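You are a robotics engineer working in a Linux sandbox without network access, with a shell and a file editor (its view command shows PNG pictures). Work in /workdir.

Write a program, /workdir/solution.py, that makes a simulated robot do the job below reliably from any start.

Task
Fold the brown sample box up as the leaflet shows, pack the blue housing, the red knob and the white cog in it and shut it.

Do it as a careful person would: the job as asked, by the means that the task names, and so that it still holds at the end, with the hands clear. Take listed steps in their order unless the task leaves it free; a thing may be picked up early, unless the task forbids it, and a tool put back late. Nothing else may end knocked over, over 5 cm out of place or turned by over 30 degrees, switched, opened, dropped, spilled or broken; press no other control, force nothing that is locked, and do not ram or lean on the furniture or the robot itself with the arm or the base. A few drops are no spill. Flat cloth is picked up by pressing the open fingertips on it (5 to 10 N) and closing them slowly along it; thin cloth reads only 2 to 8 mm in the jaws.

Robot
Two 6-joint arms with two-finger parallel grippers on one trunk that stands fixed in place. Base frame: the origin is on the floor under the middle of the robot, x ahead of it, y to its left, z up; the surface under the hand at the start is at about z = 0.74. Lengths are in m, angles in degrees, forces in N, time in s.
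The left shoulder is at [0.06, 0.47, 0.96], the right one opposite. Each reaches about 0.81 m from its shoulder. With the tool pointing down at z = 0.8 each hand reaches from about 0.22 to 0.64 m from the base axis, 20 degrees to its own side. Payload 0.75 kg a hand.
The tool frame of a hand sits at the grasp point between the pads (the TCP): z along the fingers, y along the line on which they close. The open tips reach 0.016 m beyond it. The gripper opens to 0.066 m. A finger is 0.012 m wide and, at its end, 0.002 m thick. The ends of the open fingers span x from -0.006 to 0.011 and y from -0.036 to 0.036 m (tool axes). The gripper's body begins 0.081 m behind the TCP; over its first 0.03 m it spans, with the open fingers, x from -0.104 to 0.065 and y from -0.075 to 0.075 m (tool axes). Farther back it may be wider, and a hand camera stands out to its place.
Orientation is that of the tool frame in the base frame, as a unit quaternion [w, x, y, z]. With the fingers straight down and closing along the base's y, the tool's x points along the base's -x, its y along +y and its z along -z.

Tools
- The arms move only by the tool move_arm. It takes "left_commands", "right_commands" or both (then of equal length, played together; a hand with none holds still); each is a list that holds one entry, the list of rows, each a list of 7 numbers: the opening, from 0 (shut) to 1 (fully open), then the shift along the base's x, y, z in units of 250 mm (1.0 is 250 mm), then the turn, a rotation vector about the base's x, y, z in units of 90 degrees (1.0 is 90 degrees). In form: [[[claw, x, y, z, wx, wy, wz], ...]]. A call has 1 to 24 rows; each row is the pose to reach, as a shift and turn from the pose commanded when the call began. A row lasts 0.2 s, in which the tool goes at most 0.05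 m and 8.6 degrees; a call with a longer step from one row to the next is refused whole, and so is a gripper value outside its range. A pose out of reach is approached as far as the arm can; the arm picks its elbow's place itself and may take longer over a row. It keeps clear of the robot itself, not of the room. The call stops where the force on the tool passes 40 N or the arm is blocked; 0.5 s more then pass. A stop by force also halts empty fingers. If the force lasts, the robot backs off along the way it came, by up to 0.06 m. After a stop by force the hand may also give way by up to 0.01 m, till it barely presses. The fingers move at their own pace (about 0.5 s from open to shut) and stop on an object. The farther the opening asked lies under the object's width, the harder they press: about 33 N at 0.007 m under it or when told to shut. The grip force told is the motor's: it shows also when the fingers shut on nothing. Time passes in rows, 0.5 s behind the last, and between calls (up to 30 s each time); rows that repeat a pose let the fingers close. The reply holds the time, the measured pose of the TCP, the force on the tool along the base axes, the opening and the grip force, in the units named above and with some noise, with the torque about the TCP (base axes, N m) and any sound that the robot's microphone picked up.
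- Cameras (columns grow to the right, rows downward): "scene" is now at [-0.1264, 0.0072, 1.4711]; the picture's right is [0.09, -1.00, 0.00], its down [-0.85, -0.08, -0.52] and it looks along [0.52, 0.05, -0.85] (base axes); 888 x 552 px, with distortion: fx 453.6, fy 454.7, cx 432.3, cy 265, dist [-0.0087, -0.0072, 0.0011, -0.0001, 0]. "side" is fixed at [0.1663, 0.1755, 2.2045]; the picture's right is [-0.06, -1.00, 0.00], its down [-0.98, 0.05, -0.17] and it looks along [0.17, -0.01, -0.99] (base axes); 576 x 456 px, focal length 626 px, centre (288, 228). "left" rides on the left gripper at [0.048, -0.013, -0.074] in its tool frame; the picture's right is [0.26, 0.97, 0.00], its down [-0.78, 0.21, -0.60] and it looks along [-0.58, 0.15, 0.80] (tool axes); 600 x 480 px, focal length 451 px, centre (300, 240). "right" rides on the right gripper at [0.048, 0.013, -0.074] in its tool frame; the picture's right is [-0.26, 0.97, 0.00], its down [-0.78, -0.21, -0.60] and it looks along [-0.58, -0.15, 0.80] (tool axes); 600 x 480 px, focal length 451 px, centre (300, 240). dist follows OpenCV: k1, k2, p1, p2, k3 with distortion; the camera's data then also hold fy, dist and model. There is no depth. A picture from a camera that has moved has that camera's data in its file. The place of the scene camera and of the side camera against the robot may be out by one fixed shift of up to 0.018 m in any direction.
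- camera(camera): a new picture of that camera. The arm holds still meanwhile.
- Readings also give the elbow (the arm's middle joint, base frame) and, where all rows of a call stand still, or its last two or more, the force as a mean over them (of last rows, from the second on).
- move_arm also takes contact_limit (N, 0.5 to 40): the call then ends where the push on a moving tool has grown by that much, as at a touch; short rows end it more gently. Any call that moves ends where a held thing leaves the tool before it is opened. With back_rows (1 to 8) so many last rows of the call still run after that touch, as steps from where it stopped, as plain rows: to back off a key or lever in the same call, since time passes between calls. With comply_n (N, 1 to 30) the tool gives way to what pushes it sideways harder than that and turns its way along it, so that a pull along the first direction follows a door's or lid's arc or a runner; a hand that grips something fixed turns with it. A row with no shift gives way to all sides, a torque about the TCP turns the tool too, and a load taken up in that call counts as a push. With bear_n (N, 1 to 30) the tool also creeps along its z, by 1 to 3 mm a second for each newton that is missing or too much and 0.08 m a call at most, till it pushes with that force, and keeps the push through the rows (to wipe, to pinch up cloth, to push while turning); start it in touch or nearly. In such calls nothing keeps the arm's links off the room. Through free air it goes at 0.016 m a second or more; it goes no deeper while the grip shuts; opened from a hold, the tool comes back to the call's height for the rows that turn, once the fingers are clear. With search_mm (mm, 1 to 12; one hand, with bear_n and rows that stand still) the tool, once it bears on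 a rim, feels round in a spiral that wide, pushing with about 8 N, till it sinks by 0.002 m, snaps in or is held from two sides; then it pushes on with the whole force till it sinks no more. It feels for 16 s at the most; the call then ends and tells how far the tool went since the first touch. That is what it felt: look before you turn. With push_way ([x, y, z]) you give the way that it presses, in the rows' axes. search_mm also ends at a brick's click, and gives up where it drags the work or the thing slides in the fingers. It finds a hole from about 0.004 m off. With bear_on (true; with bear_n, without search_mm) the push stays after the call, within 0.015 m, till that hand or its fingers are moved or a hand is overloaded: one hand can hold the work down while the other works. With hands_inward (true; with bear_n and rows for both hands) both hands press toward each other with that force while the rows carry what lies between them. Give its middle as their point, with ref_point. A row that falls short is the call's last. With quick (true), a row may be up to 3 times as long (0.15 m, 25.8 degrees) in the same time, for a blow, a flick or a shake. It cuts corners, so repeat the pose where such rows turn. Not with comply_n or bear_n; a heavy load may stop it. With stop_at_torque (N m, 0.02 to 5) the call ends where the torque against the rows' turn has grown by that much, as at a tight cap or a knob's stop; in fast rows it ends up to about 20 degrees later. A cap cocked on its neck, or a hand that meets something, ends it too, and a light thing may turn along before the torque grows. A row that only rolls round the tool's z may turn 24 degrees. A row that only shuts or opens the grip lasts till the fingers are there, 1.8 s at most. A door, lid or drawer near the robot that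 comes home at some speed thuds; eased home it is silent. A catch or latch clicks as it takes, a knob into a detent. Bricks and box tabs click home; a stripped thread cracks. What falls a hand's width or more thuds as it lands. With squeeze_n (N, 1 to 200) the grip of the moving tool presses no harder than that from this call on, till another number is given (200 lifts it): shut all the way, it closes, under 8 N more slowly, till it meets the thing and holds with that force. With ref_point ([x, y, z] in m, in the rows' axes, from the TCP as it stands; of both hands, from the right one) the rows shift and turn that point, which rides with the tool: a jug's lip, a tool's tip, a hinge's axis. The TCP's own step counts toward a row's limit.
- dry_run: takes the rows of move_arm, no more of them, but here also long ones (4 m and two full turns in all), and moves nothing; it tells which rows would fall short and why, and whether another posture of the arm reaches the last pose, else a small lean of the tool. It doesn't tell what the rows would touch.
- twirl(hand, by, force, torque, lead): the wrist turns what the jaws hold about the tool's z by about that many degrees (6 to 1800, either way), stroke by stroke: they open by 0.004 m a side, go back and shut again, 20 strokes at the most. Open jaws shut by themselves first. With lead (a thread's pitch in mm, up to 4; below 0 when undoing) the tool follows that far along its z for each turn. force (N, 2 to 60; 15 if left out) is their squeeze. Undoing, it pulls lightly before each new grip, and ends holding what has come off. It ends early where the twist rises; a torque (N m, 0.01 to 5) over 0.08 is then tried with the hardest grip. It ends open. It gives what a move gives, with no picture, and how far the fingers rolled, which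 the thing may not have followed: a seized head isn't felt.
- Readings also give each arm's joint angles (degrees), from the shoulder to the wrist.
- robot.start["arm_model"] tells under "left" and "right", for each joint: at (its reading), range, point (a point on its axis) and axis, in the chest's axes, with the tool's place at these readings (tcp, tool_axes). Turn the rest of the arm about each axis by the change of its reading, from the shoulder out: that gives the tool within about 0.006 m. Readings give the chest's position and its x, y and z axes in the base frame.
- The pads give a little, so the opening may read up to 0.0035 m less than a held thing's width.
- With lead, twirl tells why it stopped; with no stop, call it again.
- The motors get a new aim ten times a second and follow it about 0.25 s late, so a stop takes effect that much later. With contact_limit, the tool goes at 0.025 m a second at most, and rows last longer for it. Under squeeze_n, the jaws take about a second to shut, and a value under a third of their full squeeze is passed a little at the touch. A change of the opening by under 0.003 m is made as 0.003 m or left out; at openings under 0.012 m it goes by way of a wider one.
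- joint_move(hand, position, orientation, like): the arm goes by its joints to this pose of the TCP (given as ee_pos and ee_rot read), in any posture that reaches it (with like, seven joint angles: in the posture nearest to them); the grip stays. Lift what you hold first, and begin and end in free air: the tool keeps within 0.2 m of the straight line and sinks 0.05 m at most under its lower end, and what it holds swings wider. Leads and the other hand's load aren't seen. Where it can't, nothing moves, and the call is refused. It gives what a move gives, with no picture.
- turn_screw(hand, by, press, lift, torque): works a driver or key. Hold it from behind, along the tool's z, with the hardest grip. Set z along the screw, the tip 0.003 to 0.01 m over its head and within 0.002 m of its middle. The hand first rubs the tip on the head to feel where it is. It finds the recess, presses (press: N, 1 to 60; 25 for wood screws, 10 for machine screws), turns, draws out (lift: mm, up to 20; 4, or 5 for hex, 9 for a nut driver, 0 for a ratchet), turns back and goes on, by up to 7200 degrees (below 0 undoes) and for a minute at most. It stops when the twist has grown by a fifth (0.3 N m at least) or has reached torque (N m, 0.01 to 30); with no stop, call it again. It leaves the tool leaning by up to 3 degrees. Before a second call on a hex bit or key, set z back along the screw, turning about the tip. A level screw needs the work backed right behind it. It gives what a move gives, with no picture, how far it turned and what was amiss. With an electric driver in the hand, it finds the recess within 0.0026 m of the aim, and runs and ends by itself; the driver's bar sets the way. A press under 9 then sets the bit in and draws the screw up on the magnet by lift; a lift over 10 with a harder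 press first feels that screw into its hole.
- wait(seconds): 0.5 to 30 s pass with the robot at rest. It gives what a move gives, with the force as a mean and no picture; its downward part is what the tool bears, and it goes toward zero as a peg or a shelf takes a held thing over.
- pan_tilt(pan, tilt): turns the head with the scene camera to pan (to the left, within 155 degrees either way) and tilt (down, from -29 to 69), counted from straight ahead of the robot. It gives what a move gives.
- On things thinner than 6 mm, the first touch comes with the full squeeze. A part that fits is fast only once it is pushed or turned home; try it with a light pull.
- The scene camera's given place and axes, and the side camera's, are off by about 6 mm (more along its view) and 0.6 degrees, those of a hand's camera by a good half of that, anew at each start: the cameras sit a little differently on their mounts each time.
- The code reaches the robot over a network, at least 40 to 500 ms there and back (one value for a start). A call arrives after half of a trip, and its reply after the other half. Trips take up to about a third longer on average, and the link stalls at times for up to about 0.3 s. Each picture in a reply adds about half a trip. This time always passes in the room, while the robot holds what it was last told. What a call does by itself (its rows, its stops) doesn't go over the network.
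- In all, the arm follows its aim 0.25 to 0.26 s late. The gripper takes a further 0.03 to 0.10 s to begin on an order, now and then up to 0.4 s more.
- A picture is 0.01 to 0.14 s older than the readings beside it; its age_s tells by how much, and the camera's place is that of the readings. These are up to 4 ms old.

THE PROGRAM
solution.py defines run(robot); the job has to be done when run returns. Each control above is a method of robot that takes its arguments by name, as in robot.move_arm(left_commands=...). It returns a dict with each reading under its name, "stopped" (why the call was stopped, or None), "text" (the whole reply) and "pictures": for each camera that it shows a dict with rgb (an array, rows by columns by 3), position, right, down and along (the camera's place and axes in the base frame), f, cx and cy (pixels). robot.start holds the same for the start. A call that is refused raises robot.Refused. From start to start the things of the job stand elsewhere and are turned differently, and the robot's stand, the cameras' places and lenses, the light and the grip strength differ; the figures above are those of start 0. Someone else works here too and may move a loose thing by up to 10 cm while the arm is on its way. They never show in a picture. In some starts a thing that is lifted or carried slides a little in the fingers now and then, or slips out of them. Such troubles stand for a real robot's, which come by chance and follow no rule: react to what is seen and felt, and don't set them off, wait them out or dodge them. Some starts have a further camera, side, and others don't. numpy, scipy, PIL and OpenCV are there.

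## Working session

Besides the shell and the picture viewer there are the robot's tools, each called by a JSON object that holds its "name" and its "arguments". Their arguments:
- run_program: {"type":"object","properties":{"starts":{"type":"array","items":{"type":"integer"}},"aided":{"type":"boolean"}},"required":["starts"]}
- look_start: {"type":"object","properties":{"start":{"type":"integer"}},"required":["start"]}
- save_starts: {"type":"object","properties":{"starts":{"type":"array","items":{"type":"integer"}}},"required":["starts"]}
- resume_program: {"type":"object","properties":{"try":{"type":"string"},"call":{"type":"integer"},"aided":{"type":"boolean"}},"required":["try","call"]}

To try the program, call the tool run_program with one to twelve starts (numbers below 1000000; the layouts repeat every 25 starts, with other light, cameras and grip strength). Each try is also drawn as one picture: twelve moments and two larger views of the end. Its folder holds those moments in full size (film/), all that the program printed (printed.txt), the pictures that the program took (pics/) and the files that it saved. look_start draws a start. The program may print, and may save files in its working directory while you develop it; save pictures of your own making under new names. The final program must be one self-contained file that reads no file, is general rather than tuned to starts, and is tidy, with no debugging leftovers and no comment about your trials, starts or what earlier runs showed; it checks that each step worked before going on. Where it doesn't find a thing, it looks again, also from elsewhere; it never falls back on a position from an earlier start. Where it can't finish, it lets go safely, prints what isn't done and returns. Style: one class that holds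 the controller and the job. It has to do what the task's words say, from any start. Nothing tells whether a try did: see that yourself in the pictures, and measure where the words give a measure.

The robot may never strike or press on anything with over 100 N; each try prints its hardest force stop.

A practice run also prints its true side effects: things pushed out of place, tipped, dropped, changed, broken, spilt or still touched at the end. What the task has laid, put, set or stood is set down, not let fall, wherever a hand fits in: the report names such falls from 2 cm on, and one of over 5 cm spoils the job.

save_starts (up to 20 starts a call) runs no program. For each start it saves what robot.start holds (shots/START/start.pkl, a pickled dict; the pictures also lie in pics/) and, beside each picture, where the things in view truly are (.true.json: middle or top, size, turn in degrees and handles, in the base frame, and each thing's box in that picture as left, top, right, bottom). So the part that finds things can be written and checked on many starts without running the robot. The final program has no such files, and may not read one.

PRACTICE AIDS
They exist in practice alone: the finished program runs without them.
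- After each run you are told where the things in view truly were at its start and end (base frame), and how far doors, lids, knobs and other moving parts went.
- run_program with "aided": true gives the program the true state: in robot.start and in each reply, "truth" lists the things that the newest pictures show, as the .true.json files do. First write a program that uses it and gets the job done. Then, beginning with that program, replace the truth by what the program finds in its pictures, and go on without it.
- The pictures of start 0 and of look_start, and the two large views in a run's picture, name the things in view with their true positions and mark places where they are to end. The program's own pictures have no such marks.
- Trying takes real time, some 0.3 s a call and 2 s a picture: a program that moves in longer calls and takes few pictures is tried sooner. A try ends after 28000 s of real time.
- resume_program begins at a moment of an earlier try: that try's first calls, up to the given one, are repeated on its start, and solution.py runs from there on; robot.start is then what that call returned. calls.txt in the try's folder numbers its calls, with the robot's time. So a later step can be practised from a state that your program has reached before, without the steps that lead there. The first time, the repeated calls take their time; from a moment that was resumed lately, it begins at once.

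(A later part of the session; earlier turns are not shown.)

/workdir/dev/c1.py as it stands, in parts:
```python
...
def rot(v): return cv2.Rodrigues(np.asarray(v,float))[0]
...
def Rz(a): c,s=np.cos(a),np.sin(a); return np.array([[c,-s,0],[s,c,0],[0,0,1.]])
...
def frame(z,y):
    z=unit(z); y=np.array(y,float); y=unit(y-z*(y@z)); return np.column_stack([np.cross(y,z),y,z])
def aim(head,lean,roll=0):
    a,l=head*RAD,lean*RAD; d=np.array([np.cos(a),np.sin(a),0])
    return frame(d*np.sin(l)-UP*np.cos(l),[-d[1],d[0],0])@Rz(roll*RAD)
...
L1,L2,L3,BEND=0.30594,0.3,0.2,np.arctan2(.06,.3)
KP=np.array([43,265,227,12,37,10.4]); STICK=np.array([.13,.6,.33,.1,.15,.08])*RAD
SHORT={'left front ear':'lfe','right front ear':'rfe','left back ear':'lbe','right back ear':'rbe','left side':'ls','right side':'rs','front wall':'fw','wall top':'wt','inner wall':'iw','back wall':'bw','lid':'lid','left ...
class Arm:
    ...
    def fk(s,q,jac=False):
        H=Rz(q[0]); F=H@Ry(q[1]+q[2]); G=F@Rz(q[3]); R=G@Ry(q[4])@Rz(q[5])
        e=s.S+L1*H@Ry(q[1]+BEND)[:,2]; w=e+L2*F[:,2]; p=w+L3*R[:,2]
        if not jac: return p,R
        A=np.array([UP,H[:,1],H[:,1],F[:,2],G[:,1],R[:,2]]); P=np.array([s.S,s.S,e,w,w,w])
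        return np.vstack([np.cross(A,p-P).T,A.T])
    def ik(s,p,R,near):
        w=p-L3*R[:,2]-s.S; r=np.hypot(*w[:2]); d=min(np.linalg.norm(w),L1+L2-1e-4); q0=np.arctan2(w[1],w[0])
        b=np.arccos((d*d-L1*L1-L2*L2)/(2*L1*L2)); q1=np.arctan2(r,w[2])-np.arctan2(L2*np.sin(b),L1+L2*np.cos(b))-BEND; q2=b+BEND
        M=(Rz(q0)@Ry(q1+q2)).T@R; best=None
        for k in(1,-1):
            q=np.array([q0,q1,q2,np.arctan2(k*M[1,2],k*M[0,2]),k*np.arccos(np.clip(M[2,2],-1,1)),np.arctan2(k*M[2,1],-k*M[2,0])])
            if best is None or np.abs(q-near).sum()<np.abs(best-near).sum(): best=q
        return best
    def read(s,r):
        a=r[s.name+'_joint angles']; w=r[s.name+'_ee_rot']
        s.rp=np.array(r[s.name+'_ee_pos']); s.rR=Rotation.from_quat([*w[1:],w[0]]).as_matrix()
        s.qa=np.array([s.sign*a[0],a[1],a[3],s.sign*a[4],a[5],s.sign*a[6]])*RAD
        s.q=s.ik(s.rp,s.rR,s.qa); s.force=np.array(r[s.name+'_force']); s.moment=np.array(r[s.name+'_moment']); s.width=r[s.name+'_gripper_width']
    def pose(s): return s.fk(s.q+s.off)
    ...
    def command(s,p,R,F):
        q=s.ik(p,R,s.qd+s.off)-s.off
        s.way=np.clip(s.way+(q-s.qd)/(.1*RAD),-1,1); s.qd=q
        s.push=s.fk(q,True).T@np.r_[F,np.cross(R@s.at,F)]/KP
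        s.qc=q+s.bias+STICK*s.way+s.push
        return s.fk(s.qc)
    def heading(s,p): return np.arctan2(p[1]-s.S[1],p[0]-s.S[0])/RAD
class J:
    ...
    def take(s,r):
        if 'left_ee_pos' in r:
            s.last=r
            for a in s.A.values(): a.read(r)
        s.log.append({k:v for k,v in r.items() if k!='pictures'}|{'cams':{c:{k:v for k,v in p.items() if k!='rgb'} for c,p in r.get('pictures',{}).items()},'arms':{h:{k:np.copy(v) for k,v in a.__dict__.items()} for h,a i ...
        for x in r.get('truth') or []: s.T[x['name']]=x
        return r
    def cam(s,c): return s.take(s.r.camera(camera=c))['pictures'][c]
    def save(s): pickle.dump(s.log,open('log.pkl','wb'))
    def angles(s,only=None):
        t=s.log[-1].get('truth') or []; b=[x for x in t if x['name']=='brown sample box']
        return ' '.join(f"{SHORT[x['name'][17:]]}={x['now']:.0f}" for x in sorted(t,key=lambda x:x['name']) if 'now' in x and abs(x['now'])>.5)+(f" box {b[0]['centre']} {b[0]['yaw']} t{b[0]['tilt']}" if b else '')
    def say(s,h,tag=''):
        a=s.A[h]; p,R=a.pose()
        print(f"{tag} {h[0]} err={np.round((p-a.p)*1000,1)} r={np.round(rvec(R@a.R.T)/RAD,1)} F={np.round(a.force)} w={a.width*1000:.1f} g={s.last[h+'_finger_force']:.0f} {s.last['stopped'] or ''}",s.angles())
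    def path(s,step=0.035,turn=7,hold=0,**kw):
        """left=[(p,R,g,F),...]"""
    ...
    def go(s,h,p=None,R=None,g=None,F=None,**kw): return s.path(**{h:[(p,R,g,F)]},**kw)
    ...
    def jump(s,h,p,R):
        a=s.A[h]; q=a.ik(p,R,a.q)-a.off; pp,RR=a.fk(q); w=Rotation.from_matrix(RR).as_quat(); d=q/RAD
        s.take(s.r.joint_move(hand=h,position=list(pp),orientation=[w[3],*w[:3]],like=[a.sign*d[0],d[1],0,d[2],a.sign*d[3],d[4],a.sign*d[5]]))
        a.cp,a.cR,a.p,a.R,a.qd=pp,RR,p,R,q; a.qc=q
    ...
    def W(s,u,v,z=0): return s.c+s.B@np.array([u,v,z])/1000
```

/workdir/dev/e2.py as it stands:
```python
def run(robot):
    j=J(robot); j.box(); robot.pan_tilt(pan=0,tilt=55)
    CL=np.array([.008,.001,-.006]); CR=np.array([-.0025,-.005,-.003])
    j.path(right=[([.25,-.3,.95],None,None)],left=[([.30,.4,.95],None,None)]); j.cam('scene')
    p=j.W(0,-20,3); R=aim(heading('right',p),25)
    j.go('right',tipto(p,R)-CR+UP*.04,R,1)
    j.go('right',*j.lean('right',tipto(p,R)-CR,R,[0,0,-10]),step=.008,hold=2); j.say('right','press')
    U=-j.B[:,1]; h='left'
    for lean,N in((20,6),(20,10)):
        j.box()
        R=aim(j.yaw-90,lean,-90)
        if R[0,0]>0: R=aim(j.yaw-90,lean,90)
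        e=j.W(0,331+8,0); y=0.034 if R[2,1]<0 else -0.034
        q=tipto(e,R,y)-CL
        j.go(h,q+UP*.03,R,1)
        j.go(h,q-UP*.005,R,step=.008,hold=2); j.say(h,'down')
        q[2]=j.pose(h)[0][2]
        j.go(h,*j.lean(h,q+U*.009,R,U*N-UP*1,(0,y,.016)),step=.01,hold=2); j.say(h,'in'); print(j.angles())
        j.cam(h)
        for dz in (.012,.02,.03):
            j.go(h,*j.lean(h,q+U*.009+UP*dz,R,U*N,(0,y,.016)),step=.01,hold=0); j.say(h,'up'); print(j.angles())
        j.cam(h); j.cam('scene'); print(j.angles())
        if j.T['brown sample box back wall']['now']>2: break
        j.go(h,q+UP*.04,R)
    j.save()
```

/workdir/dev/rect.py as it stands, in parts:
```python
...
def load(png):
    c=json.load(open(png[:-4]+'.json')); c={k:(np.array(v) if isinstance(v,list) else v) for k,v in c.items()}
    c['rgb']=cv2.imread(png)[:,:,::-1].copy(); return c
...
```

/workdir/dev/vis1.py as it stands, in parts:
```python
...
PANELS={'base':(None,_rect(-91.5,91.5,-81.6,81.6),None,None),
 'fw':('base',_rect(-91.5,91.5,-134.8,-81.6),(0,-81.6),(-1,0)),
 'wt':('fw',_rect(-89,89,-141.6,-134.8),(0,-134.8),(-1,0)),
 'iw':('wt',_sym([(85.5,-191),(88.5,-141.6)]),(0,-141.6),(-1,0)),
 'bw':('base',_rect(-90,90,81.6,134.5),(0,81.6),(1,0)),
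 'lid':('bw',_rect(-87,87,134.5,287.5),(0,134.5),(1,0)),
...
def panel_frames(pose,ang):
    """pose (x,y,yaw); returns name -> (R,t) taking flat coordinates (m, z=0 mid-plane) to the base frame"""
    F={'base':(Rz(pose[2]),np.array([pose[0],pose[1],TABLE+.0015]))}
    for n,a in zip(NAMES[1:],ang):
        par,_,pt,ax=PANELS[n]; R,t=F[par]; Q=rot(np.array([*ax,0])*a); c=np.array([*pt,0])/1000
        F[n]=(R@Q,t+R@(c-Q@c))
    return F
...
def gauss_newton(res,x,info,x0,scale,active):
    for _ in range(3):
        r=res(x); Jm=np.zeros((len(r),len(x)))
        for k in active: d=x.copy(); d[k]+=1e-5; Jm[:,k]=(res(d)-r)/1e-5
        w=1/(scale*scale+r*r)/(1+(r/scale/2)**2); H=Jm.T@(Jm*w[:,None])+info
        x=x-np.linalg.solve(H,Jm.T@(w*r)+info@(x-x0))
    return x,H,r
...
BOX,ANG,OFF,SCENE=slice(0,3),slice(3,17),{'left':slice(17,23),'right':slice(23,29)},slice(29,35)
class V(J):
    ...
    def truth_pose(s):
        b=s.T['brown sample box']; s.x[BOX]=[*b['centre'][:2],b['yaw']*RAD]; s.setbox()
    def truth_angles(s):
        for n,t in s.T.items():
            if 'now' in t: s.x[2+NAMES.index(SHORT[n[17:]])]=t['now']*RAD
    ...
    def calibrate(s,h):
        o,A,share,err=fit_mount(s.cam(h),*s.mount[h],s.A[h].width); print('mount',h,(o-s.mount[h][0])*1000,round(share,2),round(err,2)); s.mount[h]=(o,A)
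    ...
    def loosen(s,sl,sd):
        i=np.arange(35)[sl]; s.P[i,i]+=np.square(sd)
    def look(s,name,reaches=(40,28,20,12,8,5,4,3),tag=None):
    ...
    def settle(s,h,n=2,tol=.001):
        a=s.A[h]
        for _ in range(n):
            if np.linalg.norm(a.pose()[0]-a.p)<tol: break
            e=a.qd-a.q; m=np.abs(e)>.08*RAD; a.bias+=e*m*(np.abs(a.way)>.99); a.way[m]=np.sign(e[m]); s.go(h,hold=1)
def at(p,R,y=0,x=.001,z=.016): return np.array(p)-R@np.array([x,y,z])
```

{"name": "run_program", "arguments": {"starts": [4], "aided": true}}

```text
start 4: the program ran to its end; ended at 96 s after 75 calls; force stops 0; side effects: none; picture: runs/014_start4/film.png
truly, at the start (base frame, m): brown sample box middle [0.435, -0.02, 0.741], turned -2.0 degrees; blue housing middle [0.62, 0.39, 0.75], turned 100.0 degrees; brown sample box inside top [0.435, -0.019, 0.743], turned -2.0 degrees; red knob middle [0.516, -0.27, 0.75], turned -91.0 degrees; white cog middle [0.295, -0.218, 0.75], turned -129.0 degrees; brown sample box left back ear middle [0.321, 0.091, 0.741], turned to 0.0 degrees (shut 90.0, open 0.0); brown sample box left lid wing middle [0.335, 0.198, 0.741], turned to 0.0 degrees (shut 90.0, open 0.0); brown sample box back wall middle [0.438, 0.088, 0.741], turned to -0.0 degrees (shut 90.0, open 0.0); brown sample box left side middle [0.317, -0.016, 0.741], turned to 0.0 degrees (shut 90.0, open 0.0); brown sample box lid middle [0.442, 0.191, 0.741], turned to 0.0 degrees (shut 90.0, open 0.0); brown sample box left front ear middle [0.313, -0.124, 0.741], turned to -0.0 degrees (shut 90.0, open 0.0); brown sample box front wall middle [0.431, -0.129, 0.741], turned to -0.0 degrees (shut 90.0, open 0.0); brown sample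 box wall top middle [0.43, -0.158, 0.741], turned to -0.0 degrees (shut 90.0, open 0.0); brown sample box inner wall middle [0.429, -0.188, 0.741], turned to -0.0 degrees (shut 90.0, open 0.0); brown sample box lid flap middle [0.446, 0.289, 0.741], turned to 0.0 degrees (shut 90.0, open 0.0); brown sample box right back ear middle [0.556, 0.083, 0.741], turned to 0.0 degrees (shut 90.0, open 0.0)
truly, at the end (base frame, m): brown sample box middle [0.433, -0.022, 0.742], turned -2.0 degrees; blue housing middle [0.62, 0.39, 0.75], turned 100.0 degrees; brown sample box inside top [0.433, -0.02, 0.743], turned -2.0 degrees; red knob middle [0.516, -0.27, 0.75], turned -91.0 degrees; white cog middle [0.295, -0.218, 0.75], turned -129.0 degrees; brown sample box left side middle [0.315, -0.017, 0.748], turned to 15.0 degrees (shut 90.0, open 0.0); brown sample box left front ear middle [0.311, -0.124, 0.748], turned to 0.0 degrees (shut 90.0, open 0.0); brown sample box front wall middle [0.428, -0.13, 0.742], turned to 0.1 degrees (shut 90.0, open 0.0); brown sample box left back ear middle [0.32, 0.091, 0.748], turned to 0.0 degrees (shut 90.0, open 0.0); brown sample box wall top middle [0.427, -0.16, 0.742], turned to -0.0 degrees (shut 90.0, open 0.0); brown sample box inner wall middle [0.425, -0.189, 0.742], turned to -0.0 degrees (shut 90.0, open 0.0); brown sample box back wall middle [0.437, 0.087, 0.742], turned to 0.0 degrees (shut 90.0, open 0.0); brown sample box right side middle [0.551, -0.027, 0.742], turned to 0.0 degrees (shut 90.0, open 0.0); brown sample box right front ear middle [0.546, -0.134, 0.742], turned to 0.0 degrees (shut 90.0, open 0.0); brown sample box left lid wing middle [0.335, 0.197, 0.742], turned to 0.0 degrees (shut 90.0, open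 0.0); brown sample box right back ear middle [0.555, 0.081, 0.742], turned to 0.0 degrees (shut 90.0, open 0.0)
truly, parts that move: brown sample box left back ear turns from 90 (shut) to 0 (open) degrees: 0 at the start, 0 to 0 on the way, 0 at the end; brown sample box left lid wing turns from 90 (shut) to 0 (open) degrees: 0 at the start, 0 to 0 on the way, 0 at the end; brown sample box back wall turns from 90 (shut) to 0 (open) degrees: -0 at the start, -0 to -0 on the way, 0 at the end; brown sample box left side turns from 90 (shut) to 0 (open) degrees: 0 at the start, 0 to 36 on the way, 15 at the end; brown sample box lid turns from 90 (shut) to 0 (open) degrees: 0 at the start, 0 to 0 on the way, -0 at the end; brown sample box left front ear turns from 90 (shut) to 0 (open) degrees: -0 at the start, -0 to -0 on the way, 0 at the end; brown sample box front wall turns from 90 (shut) to 0 (open) degrees: -0 at the start, -0 to 0.1 on the way, 0.1 at the end; brown sample box wall top turns from 90 (shut) to 0 (open) degrees: -0 at the start, -0 to -0 on the way, -0 at the end
mount right [ 1.62  2.92 -0.57] 0.89 0.39
sq r err=[-1.3 -0.2 -0. ] r=[-0.1  1.2 -0.3] F=[-4. -7. 19.] w=60.1 g=9   box [0.435, -0.02, 0.741] -2.0 t0
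2.7:0.0/47.9/-0.35
up r err=[ 1.8 -1.1 -1.7] r=[-0.1  0.3  0.1] F=[ 4.  5. -7.] w=66.1 g=0   box [0.434, -0.02, 0.742] -2.0 t0
sq r err=[-1.6  0.9  0.7] r=[0.1 0.8 0.2] F=[ 5.  6. 20.] w=56.9 g=15   box [0.434, -0.02, 0.742] -2.0 t0
2.5:2.0/56.9/-0.84 4.4:1.0/32.9/-0.47
up r err=[-2.4  0.  -5.5] r=[-1.   0.3  0.2] F=[-0.  1. -7.] w=65.9 g=0   box [0.432, -0.021, 0.742] -2.0 t0
sq r err=[-2.4  2.5  0.7] r=[0.5 1.  0.2] F=[-2. -3. 22.] w=55.4 g=16   box [0.432, -0.021, 0.742] -2.0 t0
8.1:0.8/36.0/-0.48
up r err=[-1.3 -1.5 -4. ] r=[-0.8  0.5 -0.1] F=[ 2.  0. -7.] w=65.9 g=0   box [0.431, -0.022, 0.741] -2.0 t0
sq r err=[-4.8 -0.7  1.5] r=[ 0.1  1.7 -1.9] F=[-1. -2. 21.] w=55.3 g=10   box [0.43, -0.022, 0.742] -2.0 t0
3.6:2.0/55.1/-0.77 5.9:4.4/55.1/-0.52 7.3:5.9/55.1/-0.83 9.2:7.8/54.9/-0.74 11.3:10.1/54.7/-0.85 12.6:11.5/54.7/-0.82 14.5:13.4/54.5/-0.69 16.7:15.7/54.5/-0.76 17.8:16.9/54.4/-0.83 19.7:18.8/54.4/-0.77 21.7:20.9/54.2/-0.65 23.5:22.8/54.2/-0.75 25.2:24.5/54.0/-0.27 26.8:26.3/53.8/-0.71 28.6:27.9/53.3/-0.23 30.1:29.3/53.1/-0.66 31.9:31.0/52.6/-0.49 33.7:32.8/52.4/-0.57 35.4:34.4/52.0/-0.61 37.1:36.0/51.7/-0.26
up r err=[-2.7 -1.8 -8.8] r=[-1.9  0.7 -0.7] F=[14. 15. -6.] w=66.1 g=0  ls=15 box [0.433, -0.022, 0.742] -2.0 t0
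```

```bash
cd /workdir && cat > dev/e7.py <<'EOF'
def run(robot):
    global STICK
    STICK=STICK*0
    j=J(robot); rng=np.random.default_rng(1); D=[]
    def ok(a,p,R):
        q=a.ik(p,R,a.qd); w=p-L3*R[:,2]
        return np.linalg.norm(w-a.S)<.575 and 20*RAD<q[4]<120*RAD and abs(q[3])<2 and abs(q[5])<2.6 and w[0]>.25 and np.abs(q-a.qd).max()<1.2
    for h,a in j.A.items():
        p=np.array([.36,-.2*a.sign,.95]); j.jump(h,p,aim(a.heading(p),0))
    for k in range(110):
        w={}
        for h,a in j.A.items():
            while True:
                if k%5==0:
                    p=np.array([rng.uniform(.28,.48),-a.sign*rng.uniform(.12,.36),rng.uniform(.83,.97)])
                    if k%10==0: p[1]=-a.sign*(.02 if a.sign==(1 if k%20 else -1) else .33)+rng.uniform(-.02,.02)
                    R=rot(np.r_[rng.normal(size=2)*.2,0])@aim(a.heading(p),rng.uniform(0,25),rng.uniform(-90,90))
                    if ok(a,p,R) or rng.random()<0: break
                    if rng.random()<.002: p,R=a.p,a.R; break
                else:
                    p,R=a.fk(a.qd+rng.choice([-1,1],6)*rng.uniform(1,3.5,6)*RAD)
                    if p[2]>.81 and np.linalg.norm(p-L3*R[:,2]-a.S)<.585: break
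            w[h]=[(p,R)]
        q0={h:a.qd.copy() for h,a in j.A.items()}
        good=j.path(**w,hold=k%2*2,step=.03)
        for h,a in j.A.items():
            D.append((a.sign,good,k,*a.qd,*a.q,*a.way,*(a.qd-q0[h]),*(a.fk(a.q,True).T@np.r_[a.force,a.moment])))
            if not good: j.jump(h,*a.pose())
    np.save('D.npy',D)
EOF
cat dev/c1.py dev/e7.py > solution.py
```

```text
(no output)
```

{"name": "run_program", "arguments": {"starts": [3], "aided": true}}

```text
start 3: the program ran to its end; ended at 182 s after 112 calls; force stops 0; side effects: none; picture: runs/015_start3/film.png
truly, at the start (base frame, m): brown sample box middle [0.305, -0.075, 0.741], turned -33.0 degrees; blue housing middle [0.459, 0.439, 0.75], turned -24.0 degrees; brown sample box inside top [0.306, -0.073, 0.743], turned -33.0 degrees; red knob middle [0.349, -0.314, 0.75], turned 30.0 degrees; white cog middle [0.429, -0.303, 0.75], turned 20.0 degrees; brown sample box back wall middle [0.364, 0.017, 0.741], turned to -0.0 degrees (shut 90.0, open 0.0); brown sample box left back ear middle [0.264, 0.08, 0.741], turned to 0.0 degrees (shut 90.0, open 0.0); brown sample box lid middle [0.419, 0.103, 0.741], turned to 0.0 degrees (shut 90.0, open 0.0); brown sample box left lid wing middle [0.33, 0.164, 0.741], turned to 0.0 degrees (shut 90.0, open 0.0); brown sample box left side middle [0.206, -0.011, 0.741], turned to 0.0 degrees (shut 90.0, open 0.0); brown sample box lid flap middle [0.472, 0.186, 0.741], turned to 0.0 degrees (shut 90.0, open 0.0); brown sample box right front ear middle [0.347, -0.229, 0.741], turned to -0.0 degrees (shut 90.0, open 0.0); brown sample box right lid wing middle [0.511, 0.048, 0.741], turned to 0.0 degrees (shut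 90.0, open 0.0); brown sample box right back ear middle [0.463, -0.048, 0.741], turned to 0.0 degrees (shut 90.0, open 0.0); brown sample box right side middle [0.405, -0.138, 0.741], turned to 0.0 degrees (shut 90.0, open 0.0); brown sample box front wall middle [0.247, -0.166, 0.741], turned to -0.0 degrees (shut 90.0, open 0.0)
truly, at the end (base frame, m): brown sample box middle [0.305, -0.075, 0.741], turned -33.0 degrees; blue housing middle [0.459, 0.439, 0.75], turned -24.0 degrees; brown sample box inside top [0.306, -0.073, 0.743], turned -33.0 degrees; red knob middle [0.349, -0.314, 0.75], turned 30.0 degrees; white cog middle [0.429, -0.303, 0.75], turned 20.0 degrees; brown sample box right front ear middle [0.347, -0.229, 0.741], turned to -0.0 degrees (shut 90.0, open 0.0); brown sample box right side middle [0.405, -0.138, 0.741], turned to 0.0 degrees (shut 90.0, open 0.0); brown sample box front wall middle [0.247, -0.166, 0.741], turned to -0.0 degrees (shut 90.0, open 0.0); brown sample box wall top middle [0.231, -0.191, 0.741], turned to -0.0 degrees (shut 90.0, open 0.0); brown sample box inner wall middle [0.215, -0.216, 0.741], turned to -0.0 degrees (shut 90.0, open 0.0); brown sample box lid flap middle [0.472, 0.186, 0.741], turned to 0.0 degrees (shut 90.0, open 0.0); brown sample box right back ear middle [0.463, -0.048, 0.741], turned to 0.0 degrees (shut 90.0, open 0.0); brown sample box left lid wing middle [0.33, 0.164, 0.741], turned to 0.0 degrees (shut 90.0, open 0.0); brown sample box lid middle [0.419, 0.103, 0.741], turned to 0.0 degrees (shut 90.0, open 0.0); brown sample box back wall middle [0.364, 0.017, 0.741], turned to -0.0 degrees (shut 90.0, open 0.0); brown sample box left side middle [0.206, -0.011, 0.741], turned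 to 0.0 degrees (shut 90.0, open 0.0)
truly, parts that move: brown sample box back wall turns from 90 (shut) to 0 (open) degrees: -0 at the start, -0 to -0 on the way, -0 at the end; brown sample box left back ear turns from 90 (shut) to 0 (open) degrees: 0 at the start, 0 to 0 on the way, 0 at the end; brown sample box lid turns from 90 (shut) to 0 (open) degrees: 0 at the start, 0 to 0 on the way, 0 at the end; brown sample box left lid wing turns from 90 (shut) to 0 (open) degrees: 0 at the start, 0 to 0 on the way, 0 at the end; brown sample box left side turns from 90 (shut) to 0 (open) degrees: 0 at the start, 0 to 0 on the way, 0 at the end; brown sample box lid flap turns from 90 (shut) to 0 (open) degrees: 0 at the start, 0 to 0 on the way, 0 at the end; brown sample box right front ear turns from 90 (shut) to 0 (open) degrees: -0 at the start, -0 to -0 on the way, -0 at the end; brown sample box right lid wing turns from 90 (shut) to 0 (open) degrees: 0 at the start, 0 to 0 on the way, 0 at the end
```

```bash
cd /workdir/dev && cat > fitarm.py <<'EOF'
import numpy as np,sys
from c1 import *
D=np.load(sys.argv[1]); D=D[D[:,1]>0]
qd,q,way,dq,tau=[D[:,3+6*i:9+6*i] for i in range(5)]
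def grav(sg,q):
    a=Arm('right' if sg>0 else 'left'); p,R=a.fk(q); Jm=a.fk(q,True); out=[]
    w=p-L3*R[:,2]; H=Rz(q[0]); d=H[:,0]; e=L1*np.sin(q[1]+BEND); rw=(w-a.S)@d
    def tq(o): return Jm.T@np.r_[-UP,np.cross(R@o,-UP)]
    return np.array([[0,e,0,0,0,0],[0,rw,rw-e,0,0,0],tq(np.array([0,0,-L3+1]))-tq(np.array([0,0,-L3])),tq(np.array([1,0,-L3]))-tq(np.array([0,0,-L3]))])
G=np.array([grav(s,x) for s,x in zip(D[:,0],qd)])
for sg in(1,-1):
  for jn in range(6):
    m=(D[:,0]==sg)&(np.abs(dq[:,jn])>1.6*RAD); e=(qd-q)[m,jn]/RAD; g=G[m,:,jn]; w=way[m,jn]; hold=D[m,2]%2
    big=np.abs(dq[m,jn])>6*RAD
    X=np.c_[w*0+1,w,g,w*(g@[.5,1,.15,0]),w*hold,w*big]
    c=np.linalg.solve(X.T@X+1e-4*np.eye(X.shape[1]),X.T@e); r=e-X@c
    k=np.polyfit(e*RAD,tau[m,jn],1)
    print(sg,jn,m.sum(),c,'sd',round(r.std(),2),round(np.median(np.abs(r)),2),'K',k)
EOF
python3 fitarm.py ../runs/015_start3/D.npy
```

```text
1 0 80 [0.02 0.02 0.   0.   0.   0.   0.   0.01 0.  ] sd 0.1 0.07 K [21.34 -0.05]
1 1 87 [ 0.1   0.3  -0.93 -1.91 -0.03  0.11  0.88 -0.03  0.03] sd 0.16 0.09 K [-56.62  -0.4 ]
1 2 84 [-0.12  0.36  0.   -1.35 -0.02  0.05  0.2  -0.04  0.1 ] sd 0.18 0.09 K [-327.43   -2.82]
1 3 86 [-0.04  0.16  0.    0.   -0.47  0.05  0.8   0.04  0.03] sd 0.2 0.12 K [-6.17  0.01]
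1 4 82 [ 0.    0.2   0.    0.   -0.22  0.    0.61  0.01  0.01] sd 0.2 0.15 K [-18.39  -0.08]
1 5 91 [ 0.07  0.2   0.    0.    0.    0.11  0.   -0.11  0.12] sd 0.24 0.15 K [-1.23 -0.01]
-1 0 95 [-0.02  0.07  0.    0.    0.    0.    0.    0.04 -0.02] sd 0.12 0.09 K [-14.03   0.06]
-1 1 83 [-0.42  0.16 -1.81 -0.78 -0.05 -0.07  1.19  0.01 -0.05] sd 0.11 0.07 K [-45.98  -0.23]
-1 2 87 [ 0.56  0.42  0.   -3.25 -0.12  0.17  0.22 -0.03 -0.04] sd 0.17 0.12 K [-293.93   -2.41]
-1 3 89 [-0.01  0.14  0.    0.   -0.43  0.07  0.91  0.05  0.02] sd 0.24 0.09 K [-5.03 -0.01]
-1 4 84 [-0.06  0.28  0.    0.   -0.2  -0.02 -0.33 -0.03 -0.04] sd 0.19 0.14 K [25.37 -0.14]
-1 5 88 [-0.05  0.15  0.    0.   -0.    0.02  0.   -0.01  0.04] sd 0.28 0.15 K [-2.83  0.  ]
```

```bash
cd /workdir/dev && cat >> fitarm.py <<'EOF'
print()
for jn in range(6):
    m=(np.abs(dq[:,jn])>1.6*RAD); e=(qd-q)[m,jn]/RAD; g=G[m,:,jn]; w=way[m,jn]
    load=g@[1,1,.06,0]
    X=np.c_[w,load,w*np.abs(load)]
    c=np.linalg.solve(X.T@X+1e-6*np.eye(X.shape[1]),X.T@e); r=e-X@c
    print(jn,c,'sd',round(r.std(),2),r[D[m,0]>0].mean().round(2),r[D[m,0]<0].mean().round(2),np.percentile(load,[5,95]))
EOF
python3 fitarm.py ../runs/015_start3/D.npy | tail -6
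```

```text
0 [0.06 0.   0.  ] sd 0.12 0.03 -0.02 [0. 0.]
1 [ 0.32 -1.64  0.78] sd 0.15 0.0 -0.04 [0.24 0.78]
2 [ 0.22 -1.78  0.81] sd 0.18 -0.03 0.03 [0.22 0.31]
3 [ 0.17 -8.32  2.05] sd 0.22 -0.04 -0.02 [-0.01  0.02]
4 [ 0.26 -4.7  -2.25] sd 0.2 0.0 -0.04 [-0.02  0.03]
5 [ 0.18 -0.    0.  ] sd 0.27 0.07 -0.05 [-0.  0.]
```

```bash
cd /workdir && python3 - <<'EOF'
s=open('dev/c1.py').read()
s=s.replace("STICK=np.array([.13,.6,.33,.1,.15,.08])*RAD","STICK=np.array([.07,.32,.22,.17,.22,.18])*RAD; DRAG=np.array([0,.78,.81,0,0,0])*RAD; SAG=np.array([0,1.64,1.78,8.3,4.7,0])*RAD")
s=s.replace("""        s.push=s.fk(q,True).T@np.r_[F,np.cross(R@s.at,F)]/KP
        s.qc=q+s.bias+STICK*s.way+s.push
""","""        Jm=s.fk(q,True); s.push=Jm.T@np.r_[F,np.cross(R@s.at,F)]/KP
        e,f=L1*np.sin(q[1]+BEND),L2*np.sin(q[1]+q[2]); load=np.array([0,2*e+f,f,0,0,0])+.06*Jm[3:].T@np.cross(UP,R[:,2])
        s.qc=q+s.bias+(STICK+DRAG*np.abs(load))*s.way-SAG*load+s.push
""")
open('dev/c1.py','w').write(s)
EOF
cat > dev/p1.py <<'EOF'
class P(V):
    def hinge(s,n,along):
        """point on the hinge (mid-plane), outward direction when flat, normal of the parent, axis"""
        par,_,pt,ax=PANELS[n]; R,t=panel_frames(s.x[BOX],s.x[ANG])[par]; ax=np.array([*ax,0.]); c=np.array([*pt,0])/1000
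        c=c-np.abs(ax)*c+np.abs(ax)*along/1000
        return R@c+t,R@np.cross(UP,ax),R[:,2],R@ax
    def strain(s,a,poses):
        q=a.qd; c=0
        for p,R in poses:
            q2=a.ik(p,R,q); w=np.linalg.norm(p-L3*R[:,2]-a.S)
            c=max(c,(w-.52)/.06,(30*RAD-q2[4])/(15*RAD),(q2[4]-110*RAD)/(15*RAD),(abs(q2[5])-140*RAD)/(30*RAD),(abs(q2[3])-100*RAD)/(60*RAD)); q=q2
        return c+.1*abs(q[5])
    def best(s,h,make,leans=(0,)):
        a=s.A[h]; opts=[(s.strain(a,make(sg,l))+abs(l)/50,sg,l) for sg in(1,-1) for l in leans]; return min(opts)[1:]
    def grip_frame(s,out,axis,sg,lean,tilt):
        """jaws along out; tilt>0 turns the hand inward about the hinge"""
        return rot(axis*tilt*RAD)@frame(-UP+axis*np.tan(lean*RAD),out*sg)
    def tip(s,P,R,y):
        return at(P,R,y,x=.0063 if R[2,0]<-.05 else -.0042 if R[2,0]>.05 else .001)
    def lift(s,h,n,along,L=53,to=38,sq=12):
        a=s.A[h]
        def pose(sg,lean,w,phi,dz=0,first=False):
            c,out,_,axis=s.hinge(n,along); R=s.grip_frame(out,axis,sg,lean,phi)
            if first: return s.tip(c+out*(L+4)/1000+UP*(dz-.0015),R,sg*w/2000),R,w/66
            return s.tip(c+out*(L-w)/1000+UP*(dz+.0015),R,-sg*w/2000),R,w/66
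        sg,lean=s.best(h,lambda sg,l:[pose(sg,l,60,p)[:2] for p in(0,to)],(0,10,-10,20,-20,30,-30))
        s.go(h,*pose(sg,lean,66,-5,.04,True),0*UP,hold=1,squeeze_n=200); s.settle(h); s.loosen(BOX,[.003,.003,.015]); s.look(h)
        s.go(h,*pose(sg,lean,66,-5,.008,True),hold=1,step=.015); s.settle(h)
        a.at=np.array([0,-sg*.005,.016])
        s.path(**{h:[pose(sg,lean,66,-5,0,True),(None,None,None,-UP*16)]},hold=1,step=.005)
        s.go(h,*pose(sg,lean,L+4,-5)[:2],0,hold=7,squeeze_n=sq); s.say(h,f'sq {sg} {lean}')
        a.at=np.array([0,-sg*.027,.016]); w=a.width*1000
        s.path(**{h:[pose(sg,lean,w,p)[:2] for p in np.r_[-3:6:2,8:to+.1:4]]},turn=8); s.say(h,'lifted')
        s.go(h,g=1,hold=2,squeeze_n=200); s.say(h,'let go')
        s.path(**{h:[(*pose(sg,lean,66,0,.005,True),0*UP)]},turn=5); s.say(h,'back')
        return sg,lean
    def hold(s,h,u,v,N=8,lean=35):
        a=s.A[h]; P=s.W(u,v,3); R=aim(a.heading(P),lean); a.at=np.array([.006,0,.016])
        s.go(h,s.tip(P+UP*.07,R,0),R,0); s.go(h,s.tip(P+UP*.01,R,0),hold=1); s.settle(h)
        s.path(**{h:[(s.tip(P,R,0),),(None,None,None,-UP*N)]},step=.005,hold=1); s.say(h,'hold')
    def sweep_pose(s,n,along,L,sg,lean,th,tilt=0,depth=.018,w=66):
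        c,out,nz,axis=s.hinge(n,along); R=s.grip_frame(out,axis,sg,lean,tilt); Q=rot(axis*th*RAD); d,m=Q@out,-Q@nz; z=-rot(axis*tilt*RAD)@UP
        if th<=90+tilt:
            E=c+d*L/1000+m*.0015; T=E+z*min(depth,(E[2]-TABLE-.005)/-z[2])
        else: T=c+d*(L/1000-depth)+m*.0015
        return s.tip(T,R,sg*w/2000),R,w/66
EOF
cat > dev/e8.py <<'EOF'
def run(robot):
    j=P(robot); j.truth_pose()
    for h,a in j.A.items():
        p=np.array([.33,-.25*a.sign,1.0]); j.jump(h,p,aim(a.heading(p),0))
    for h,v in(('left',150),('right',-40)):
        a=j.A[h]; p=j.W(-20,v,110); j.go(h,p,aim(a.heading(p),10),hold=1); j.say(h); j.calibrate(h); j.look(h)
        if h=='left': j.go(h,[.33,.25,.9])
    h='right'; a=j.A[h]
    sg,lean=j.lift(h,'ls',-40); j.truth_angles()
    j.hold('left',0,55)
    for th in(50,70,90,110,130):
        t0=j.T['brown sample box left side']['now']
        j.path(right=[j.sweep_pose('ls',-40,53,sg,lean,t,0) for t in np.linspace(t0-4,th,8)],hold=1); j.say(h,f'to {th}')
        j.path(right=[j.sweep_pose('ls',-40,58,sg,lean,t,0) for t in np.linspace(th,max(20,th-45),4)],hold=1); j.say(h,f'rel')
    j.take(robot.wait(seconds=10)); j.say(h,'wait')
    j.path(right=[(a.p+UP*.1,)],left=[(j.L.p+UP*.1,None,None,0*UP)]); j.cam('scene'); j.cam(h); j.say(h,'end')
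    j.save()
EOF
cat dev/c1.py dev/vis1.py dev/p1.py dev/e8.py > solution.py
```

```text
(no output)
```

{"name": "run_program", "arguments": {"starts": [4], "aided": true}}

```text
start 4: the program ran to its end; ended at 74 s after 40 calls; force stops 0; side effects: none; picture: runs/016_start4/film.png
truly, at the start (base frame, m): brown sample box middle [0.435, -0.02, 0.741], turned -2.0 degrees; blue housing middle [0.62, 0.39, 0.75], turned 100.0 degrees; brown sample box inside top [0.435, -0.019, 0.743], turned -2.0 degrees; red knob middle [0.516, -0.27, 0.75], turned -91.0 degrees; white cog middle [0.295, -0.218, 0.75], turned -129.0 degrees; brown sample box left back ear middle [0.321, 0.091, 0.741], turned to 0.0 degrees (shut 90.0, open 0.0); brown sample box left lid wing middle [0.335, 0.198, 0.741], turned to 0.0 degrees (shut 90.0, open 0.0); brown sample box back wall middle [0.438, 0.088, 0.741], turned to -0.0 degrees (shut 90.0, open 0.0); brown sample box left side middle [0.317, -0.016, 0.741], turned to 0.0 degrees (shut 90.0, open 0.0); brown sample box lid middle [0.442, 0.191, 0.741], turned to 0.0 degrees (shut 90.0, open 0.0); brown sample box left front ear middle [0.313, -0.124, 0.741], turned to -0.0 degrees (shut 90.0, open 0.0); brown sample box front wall middle [0.431, -0.129, 0.741], turned to -0.0 degrees (shut 90.0, open 0.0); brown sample box wall top middle [0.43, -0.158, 0.741], turned to -0.0 degrees (shut 90.0, open 0.0); brown sample box inner wall middle [0.429, -0.188, 0.741], turned to -0.0 degrees (shut 90.0, open 0.0); brown sample box lid flap middle [0.446, 0.289, 0.741], turned to 0.0 degrees (shut 90.0, open 0.0); brown sample box right back ear middle [0.556, 0.083, 0.741], turned to 0.0 degrees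 (shut 90.0, open 0.0)
truly, at the end (base frame, m): brown sample box middle [0.436, -0.02, 0.742], turned -2.0 degrees; blue housing middle [0.62, 0.39, 0.75], turned 100.0 degrees; brown sample box inside top [0.436, -0.018, 0.743], turned -2.0 degrees; red knob middle [0.516, -0.27, 0.75], turned -91.0 degrees; white cog middle [0.295, -0.218, 0.75], turned -129.0 degrees; brown sample box back wall middle [0.439, 0.088, 0.742], turned to -0.0 degrees (shut 90.0, open 0.0); brown sample box left side middle [0.318, -0.016, 0.742], turned to 0.0 degrees (shut 90.0, open 0.0); brown sample box left back ear middle [0.321, 0.091, 0.742], turned to 0.0 degrees (shut 90.0, open 0.0); brown sample box right back ear middle [0.557, 0.084, 0.742], turned to 0.0 degrees (shut 90.0, open 0.0); brown sample box right side middle [0.554, -0.024, 0.742], turned to 0.0 degrees (shut 90.0, open 0.0); brown sample box left front ear middle [0.315, -0.124, 0.742], turned to 0.1 degrees (shut 90.0, open 0.0); brown sample box front wall middle [0.433, -0.128, 0.742], turned to 0.0 degrees (shut 90.0, open 0.0); brown sample box lid middle [0.443, 0.191, 0.741], turned to 0.0 degrees (shut 90.0, open 0.0); brown sample box wall top middle [0.432, -0.158, 0.742], turned to -0.0 degrees (shut 90.0, open 0.0); brown sample box inner wall middle [0.431, -0.188, 0.742], turned to -0.0 degrees (shut 90.0, open 0.0); brown sample box left lid wing middle [0.335, 0.198, 0.742], turned to 0.0 degrees (shut 90.0, open 0.0)
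truly, parts that move: brown sample box left back ear turns from 90 (shut) to 0 (open) degrees: 0 at the start, 0 to 0 on the way, 0 at the end; brown sample box left lid wing turns from 90 (shut) to 0 (open) degrees: 0 at the start, 0 to 0 on the way, 0 at the end; brown sample box back wall turns from 90 (shut) to 0 (open) degrees: -0 at the start, -0 to -0 on the way, -0 at the end; brown sample box left side turns from 90 (shut) to 0 (open) degrees: 0 at the start, 0 to 0 on the way, 0 at the end; brown sample box lid turns from 90 (shut) to 0 (open) degrees: 0 at the start, 0 to 0 on the way, 0 at the end; brown sample box left front ear turns from 90 (shut) to 0 (open) degrees: -0 at the start, -0 to 0.1 on the way, 0.1 at the end; brown sample box front wall turns from 90 (shut) to 0 (open) degrees: -0 at the start, -0 to -0 on the way, 0 at the end; brown sample box wall top turns from 90 (shut) to 0 (open) degrees: -0 at the start, -0 to -0 on the way, -0 at the end
 l err=[ 0.9  0.9 -0.5] r=[0.1 0.1 0.1] F=[-8.  8.  2.] w=66.1 g=0   box [0.435, -0.02, 0.741] -2.0 t0
mount left [-5.7   1.89  8.84] 0.95 0.16
 r err=[1.2 1.3 1.5] r=[-0.  0. -0.] F=[ -8. -11.   1.] w=66.1 g=0   box [0.435, -0.02, 0.741] -2.0 t0
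mount right [ 1.33  3.14 -0.58] 0.97 0.28
sq 1 20 r err=[-12.6  -1.2  -0.4] r=[-0.7  1.4  0.6] F=[-5. -4. 33.] w=47.0 g=8   box [0.435, -0.02, 0.742] -2.0 t0
lifted r err=[  1.1 -13.3 -16.9] r=[-4.3 -3.7  2.4] F=[-4.  1. 12.] w=0.0 g=23   box [0.434, -0.021, 0.742] -2.0 t0
let go r err=[-9.8 -2.2  0.6] r=[-3.6 -2.6  2.5] F=[-8. -7. 20.] w=63.0 g=0   box [0.435, -0.02, 0.742] -2.0 t0
back r err=[-1.9 -0.6  1.5] r=[0.3 0.1 0.2] F=[ 6.  9. -7.] w=65.7 g=0   box [0.436, -0.02, 0.742] -2.0 t0
hold l err=[-1.   0.7 -0.3] r=[0.2 0.6 0.2] F=[-7.  8. 13.] w=0.0 g=22   box [0.436, -0.02, 0.741] -2.0 t0
to 50 r err=[-1.4  0.7  1. ] r=[0. 0. 0.] F=[ 0.  1. -7.] w=65.7 g=0   box [0.436, -0.02, 0.741] -2.0 t0
rel r err=[-0.4 -1.8 -1.1] r=[ 0.   0.2 -0.2] F=[1. 1. 4.] w=65.7 g=0   box [0.436, -0.02, 0.741] -2.0 t0
to 70 r err=[-3.5  0.1 -0.4] r=[-0.2  0.1  0.1] F=[-8. -8.  3.] w=65.7 g=0   box [0.436, -0.02, 0.741] -2.0 t0
rel r err=[-2.3 -1.6 -1.1] r=[-0.2  0.2 -0.4] F=[1. 2. 4.] w=65.7 g=0   box [0.436, -0.02, 0.741] -2.0 t0
to 90 r err=[-2.6  0.1  0.9] r=[-0.3 -0.1 -0. ] F=[-7. -9.  2.] w=65.7 g=0   box [0.436, -0.02, 0.741] -2.0 t0
rel r err=[-2.8 -0.8 -0.7] r=[ 0.1  0.2 -0.5] F=[1. 1. 5.] w=65.7 g=0   box [0.436, -0.02, 0.741] -2.0 t0
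to 110 r err=[-3.7  1.3 -1.5] r=[-0.1  0.1  0. ] F=[-7. -9.  3.] w=65.7 g=0   box [0.436, -0.02, 0.741] -2.0 t0
rel r err=[-0.9  0.6 -0.3] r=[ 0.   0.1 -0.2] F=[ 8. 10. -5.] w=65.7 g=0   box [0.436, -0.02, 0.741] -2.0 t0
to 130 r err=[-2.8 -0.5 -1.2] r=[-0.2 -0.2  0.2] F=[-8. -7.  3.] w=65.7 g=0   box [0.436, -0.02, 0.741] -2.0 t0
rel r err=[-2.3 -1.2 -1.6] r=[ 0.2 -0.1 -0.3] F=[ 8. 10. -6.] w=65.7 g=0   box [0.436, -0.02, 0.741] -2.0 t0
wait r err=[-2.3 -1.2 -1.6] r=[ 0.2 -0.1 -0.3] F=[ 9. 10. -5.] w=65.7 g=0   box [0.436, -0.02, 0.741] -2.0 t0
end r err=[-1.2 -0.1 -0.2] r=[ 0.2 -0.1 -0.1] F=[ 1.  1. -8.] w=65.7 g=0   box [0.436, -0.02, 0.742] -2.0 t0
```

```bash
cd /workdir && python3 - <<'EOF'
s=open('dev/p1.py').read()
i=s.index("    def lift("); k=s.index("    def hold(")
s=s[:i]+'''    def lift(s,h,n,along,L=53,to=38,sq=12,N=14,leans=(0,10,-10,20,-20,30,-30),extra=.4):
        a=s.A[h]
        def pose(sg,lean,w,phi,dz=0,first=False):
            c,out,_,axis=s.hinge(n,along); R=s.grip_frame(out,axis,sg,lean,phi)
            if first: return s.tip(c+out*(L+2.5)/1000+UP*(dz-.0015),R,sg*w/2000),R
            return s.tip(c+out*(L+2.5-66)/1000+UP*(dz+.0015),R,-sg*w/2000),R
        sg,lean=s.best(h,lambda sg,l:[pose(sg,l,60,p) for p in(0,to)],leans)
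        s.go(h,*pose(sg,lean,66,0,.04),1,0*UP,hold=1,squeeze_n=200); s.settle(h); s.loosen(BOX,[.003,.003,.015]); s.look(h)
        s.go(h,*pose(sg,lean,66,0,.007),hold=1,step=.015); s.settle(h)
        def height(y):
            p,R=a.pose(); return p[2]-s.tip(0*UP,R,y)[2]
        a.at=np.array([0,-sg*.033,.016])
        s.path(**{h:[pose(sg,lean,66,0),(None,None,None,-UP*N*.7)]},hold=1,step=.005); z1=height(-sg*.033)
        a.at=np.array([0,sg*.033,.016])
        s.go(h,*pose(sg,lean,66,-6,z1-TABLE-.003,True),hold=1,turn=3); z2=height(sg*.033)
        phi0=np.arcsin((z2-z1)/.066/np.cos(lean*RAD)*np.cos(lean*RAD))/RAD+extra; dz=z1-TABLE-.003
        a.at=np.array([0,-sg*.025,.016])
        s.go(h,*pose(sg,lean,66,phi0,dz),F=-UP*N,hold=1,turn=2)
        for _ in range(2):
            gap=height(sg*.033)-z2-(height(-sg*.033)-z1); print(f'z {(z1-TABLE)*1e3:.1f} {(z2-TABLE)*1e3:.1f} phi0 {phi0:.1f} gap {gap*1e3:.2f}',end=' ')
            err=gap/.066/RAD-extra
            if abs(err)<.4: break
            phi0-=err; s.go(h,*pose(sg,lean,66,phi0,dz),hold=1)
        s.go(h,*pose(sg,lean,63,phi0,dz),40/66,hold=6,squeeze_n=sq); s.say(h,f'sq {sg} {lean}')
        a.at=np.array([0,-sg*.03,.016]); w=a.width*1000
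        s.path(**{h:[pose(sg,lean,w-max(0,p-15)*.12,p,dz) for p in np.r_[-1:6:2,8:to+.1:4]]},turn=8); s.say(h,'lifted')
        ok=a.width>.045
        s.go(h,g=1,F=-UP*3,hold=2,squeeze_n=200)
        s.path(**{h:[(*pose(sg,lean,66,0,.004),1,0*UP)]},turn=5); s.say(h,'back')
        return sg,lean,ok
'''+s[k:]
open('dev/p1.py','w').write(s)
s=open('dev/e8.py').read()
s=s.replace("    sg,lean=j.lift(h,'ls',-40); j.truth_angles()\n","""    for _ in range(3):
        sg,lean,ok=j.lift(h,'ls',-40); j.truth_angles()
        if ok: break
    else: return j.save()
""").replace(" j.say(h); j.calibrate"," j.calibrate")
s=s.replace("j.say(h,f'to {th}')","print(th,j.angles(),end=' -> ')").replace("j.say(h,f'rel')","print(j.angles())")
open('dev/e8.py','w').write(s)
EOF
cat dev/c1.py dev/vis1.py dev/p1.py dev/e8.py > solution.py
```

```text
(no output)
```

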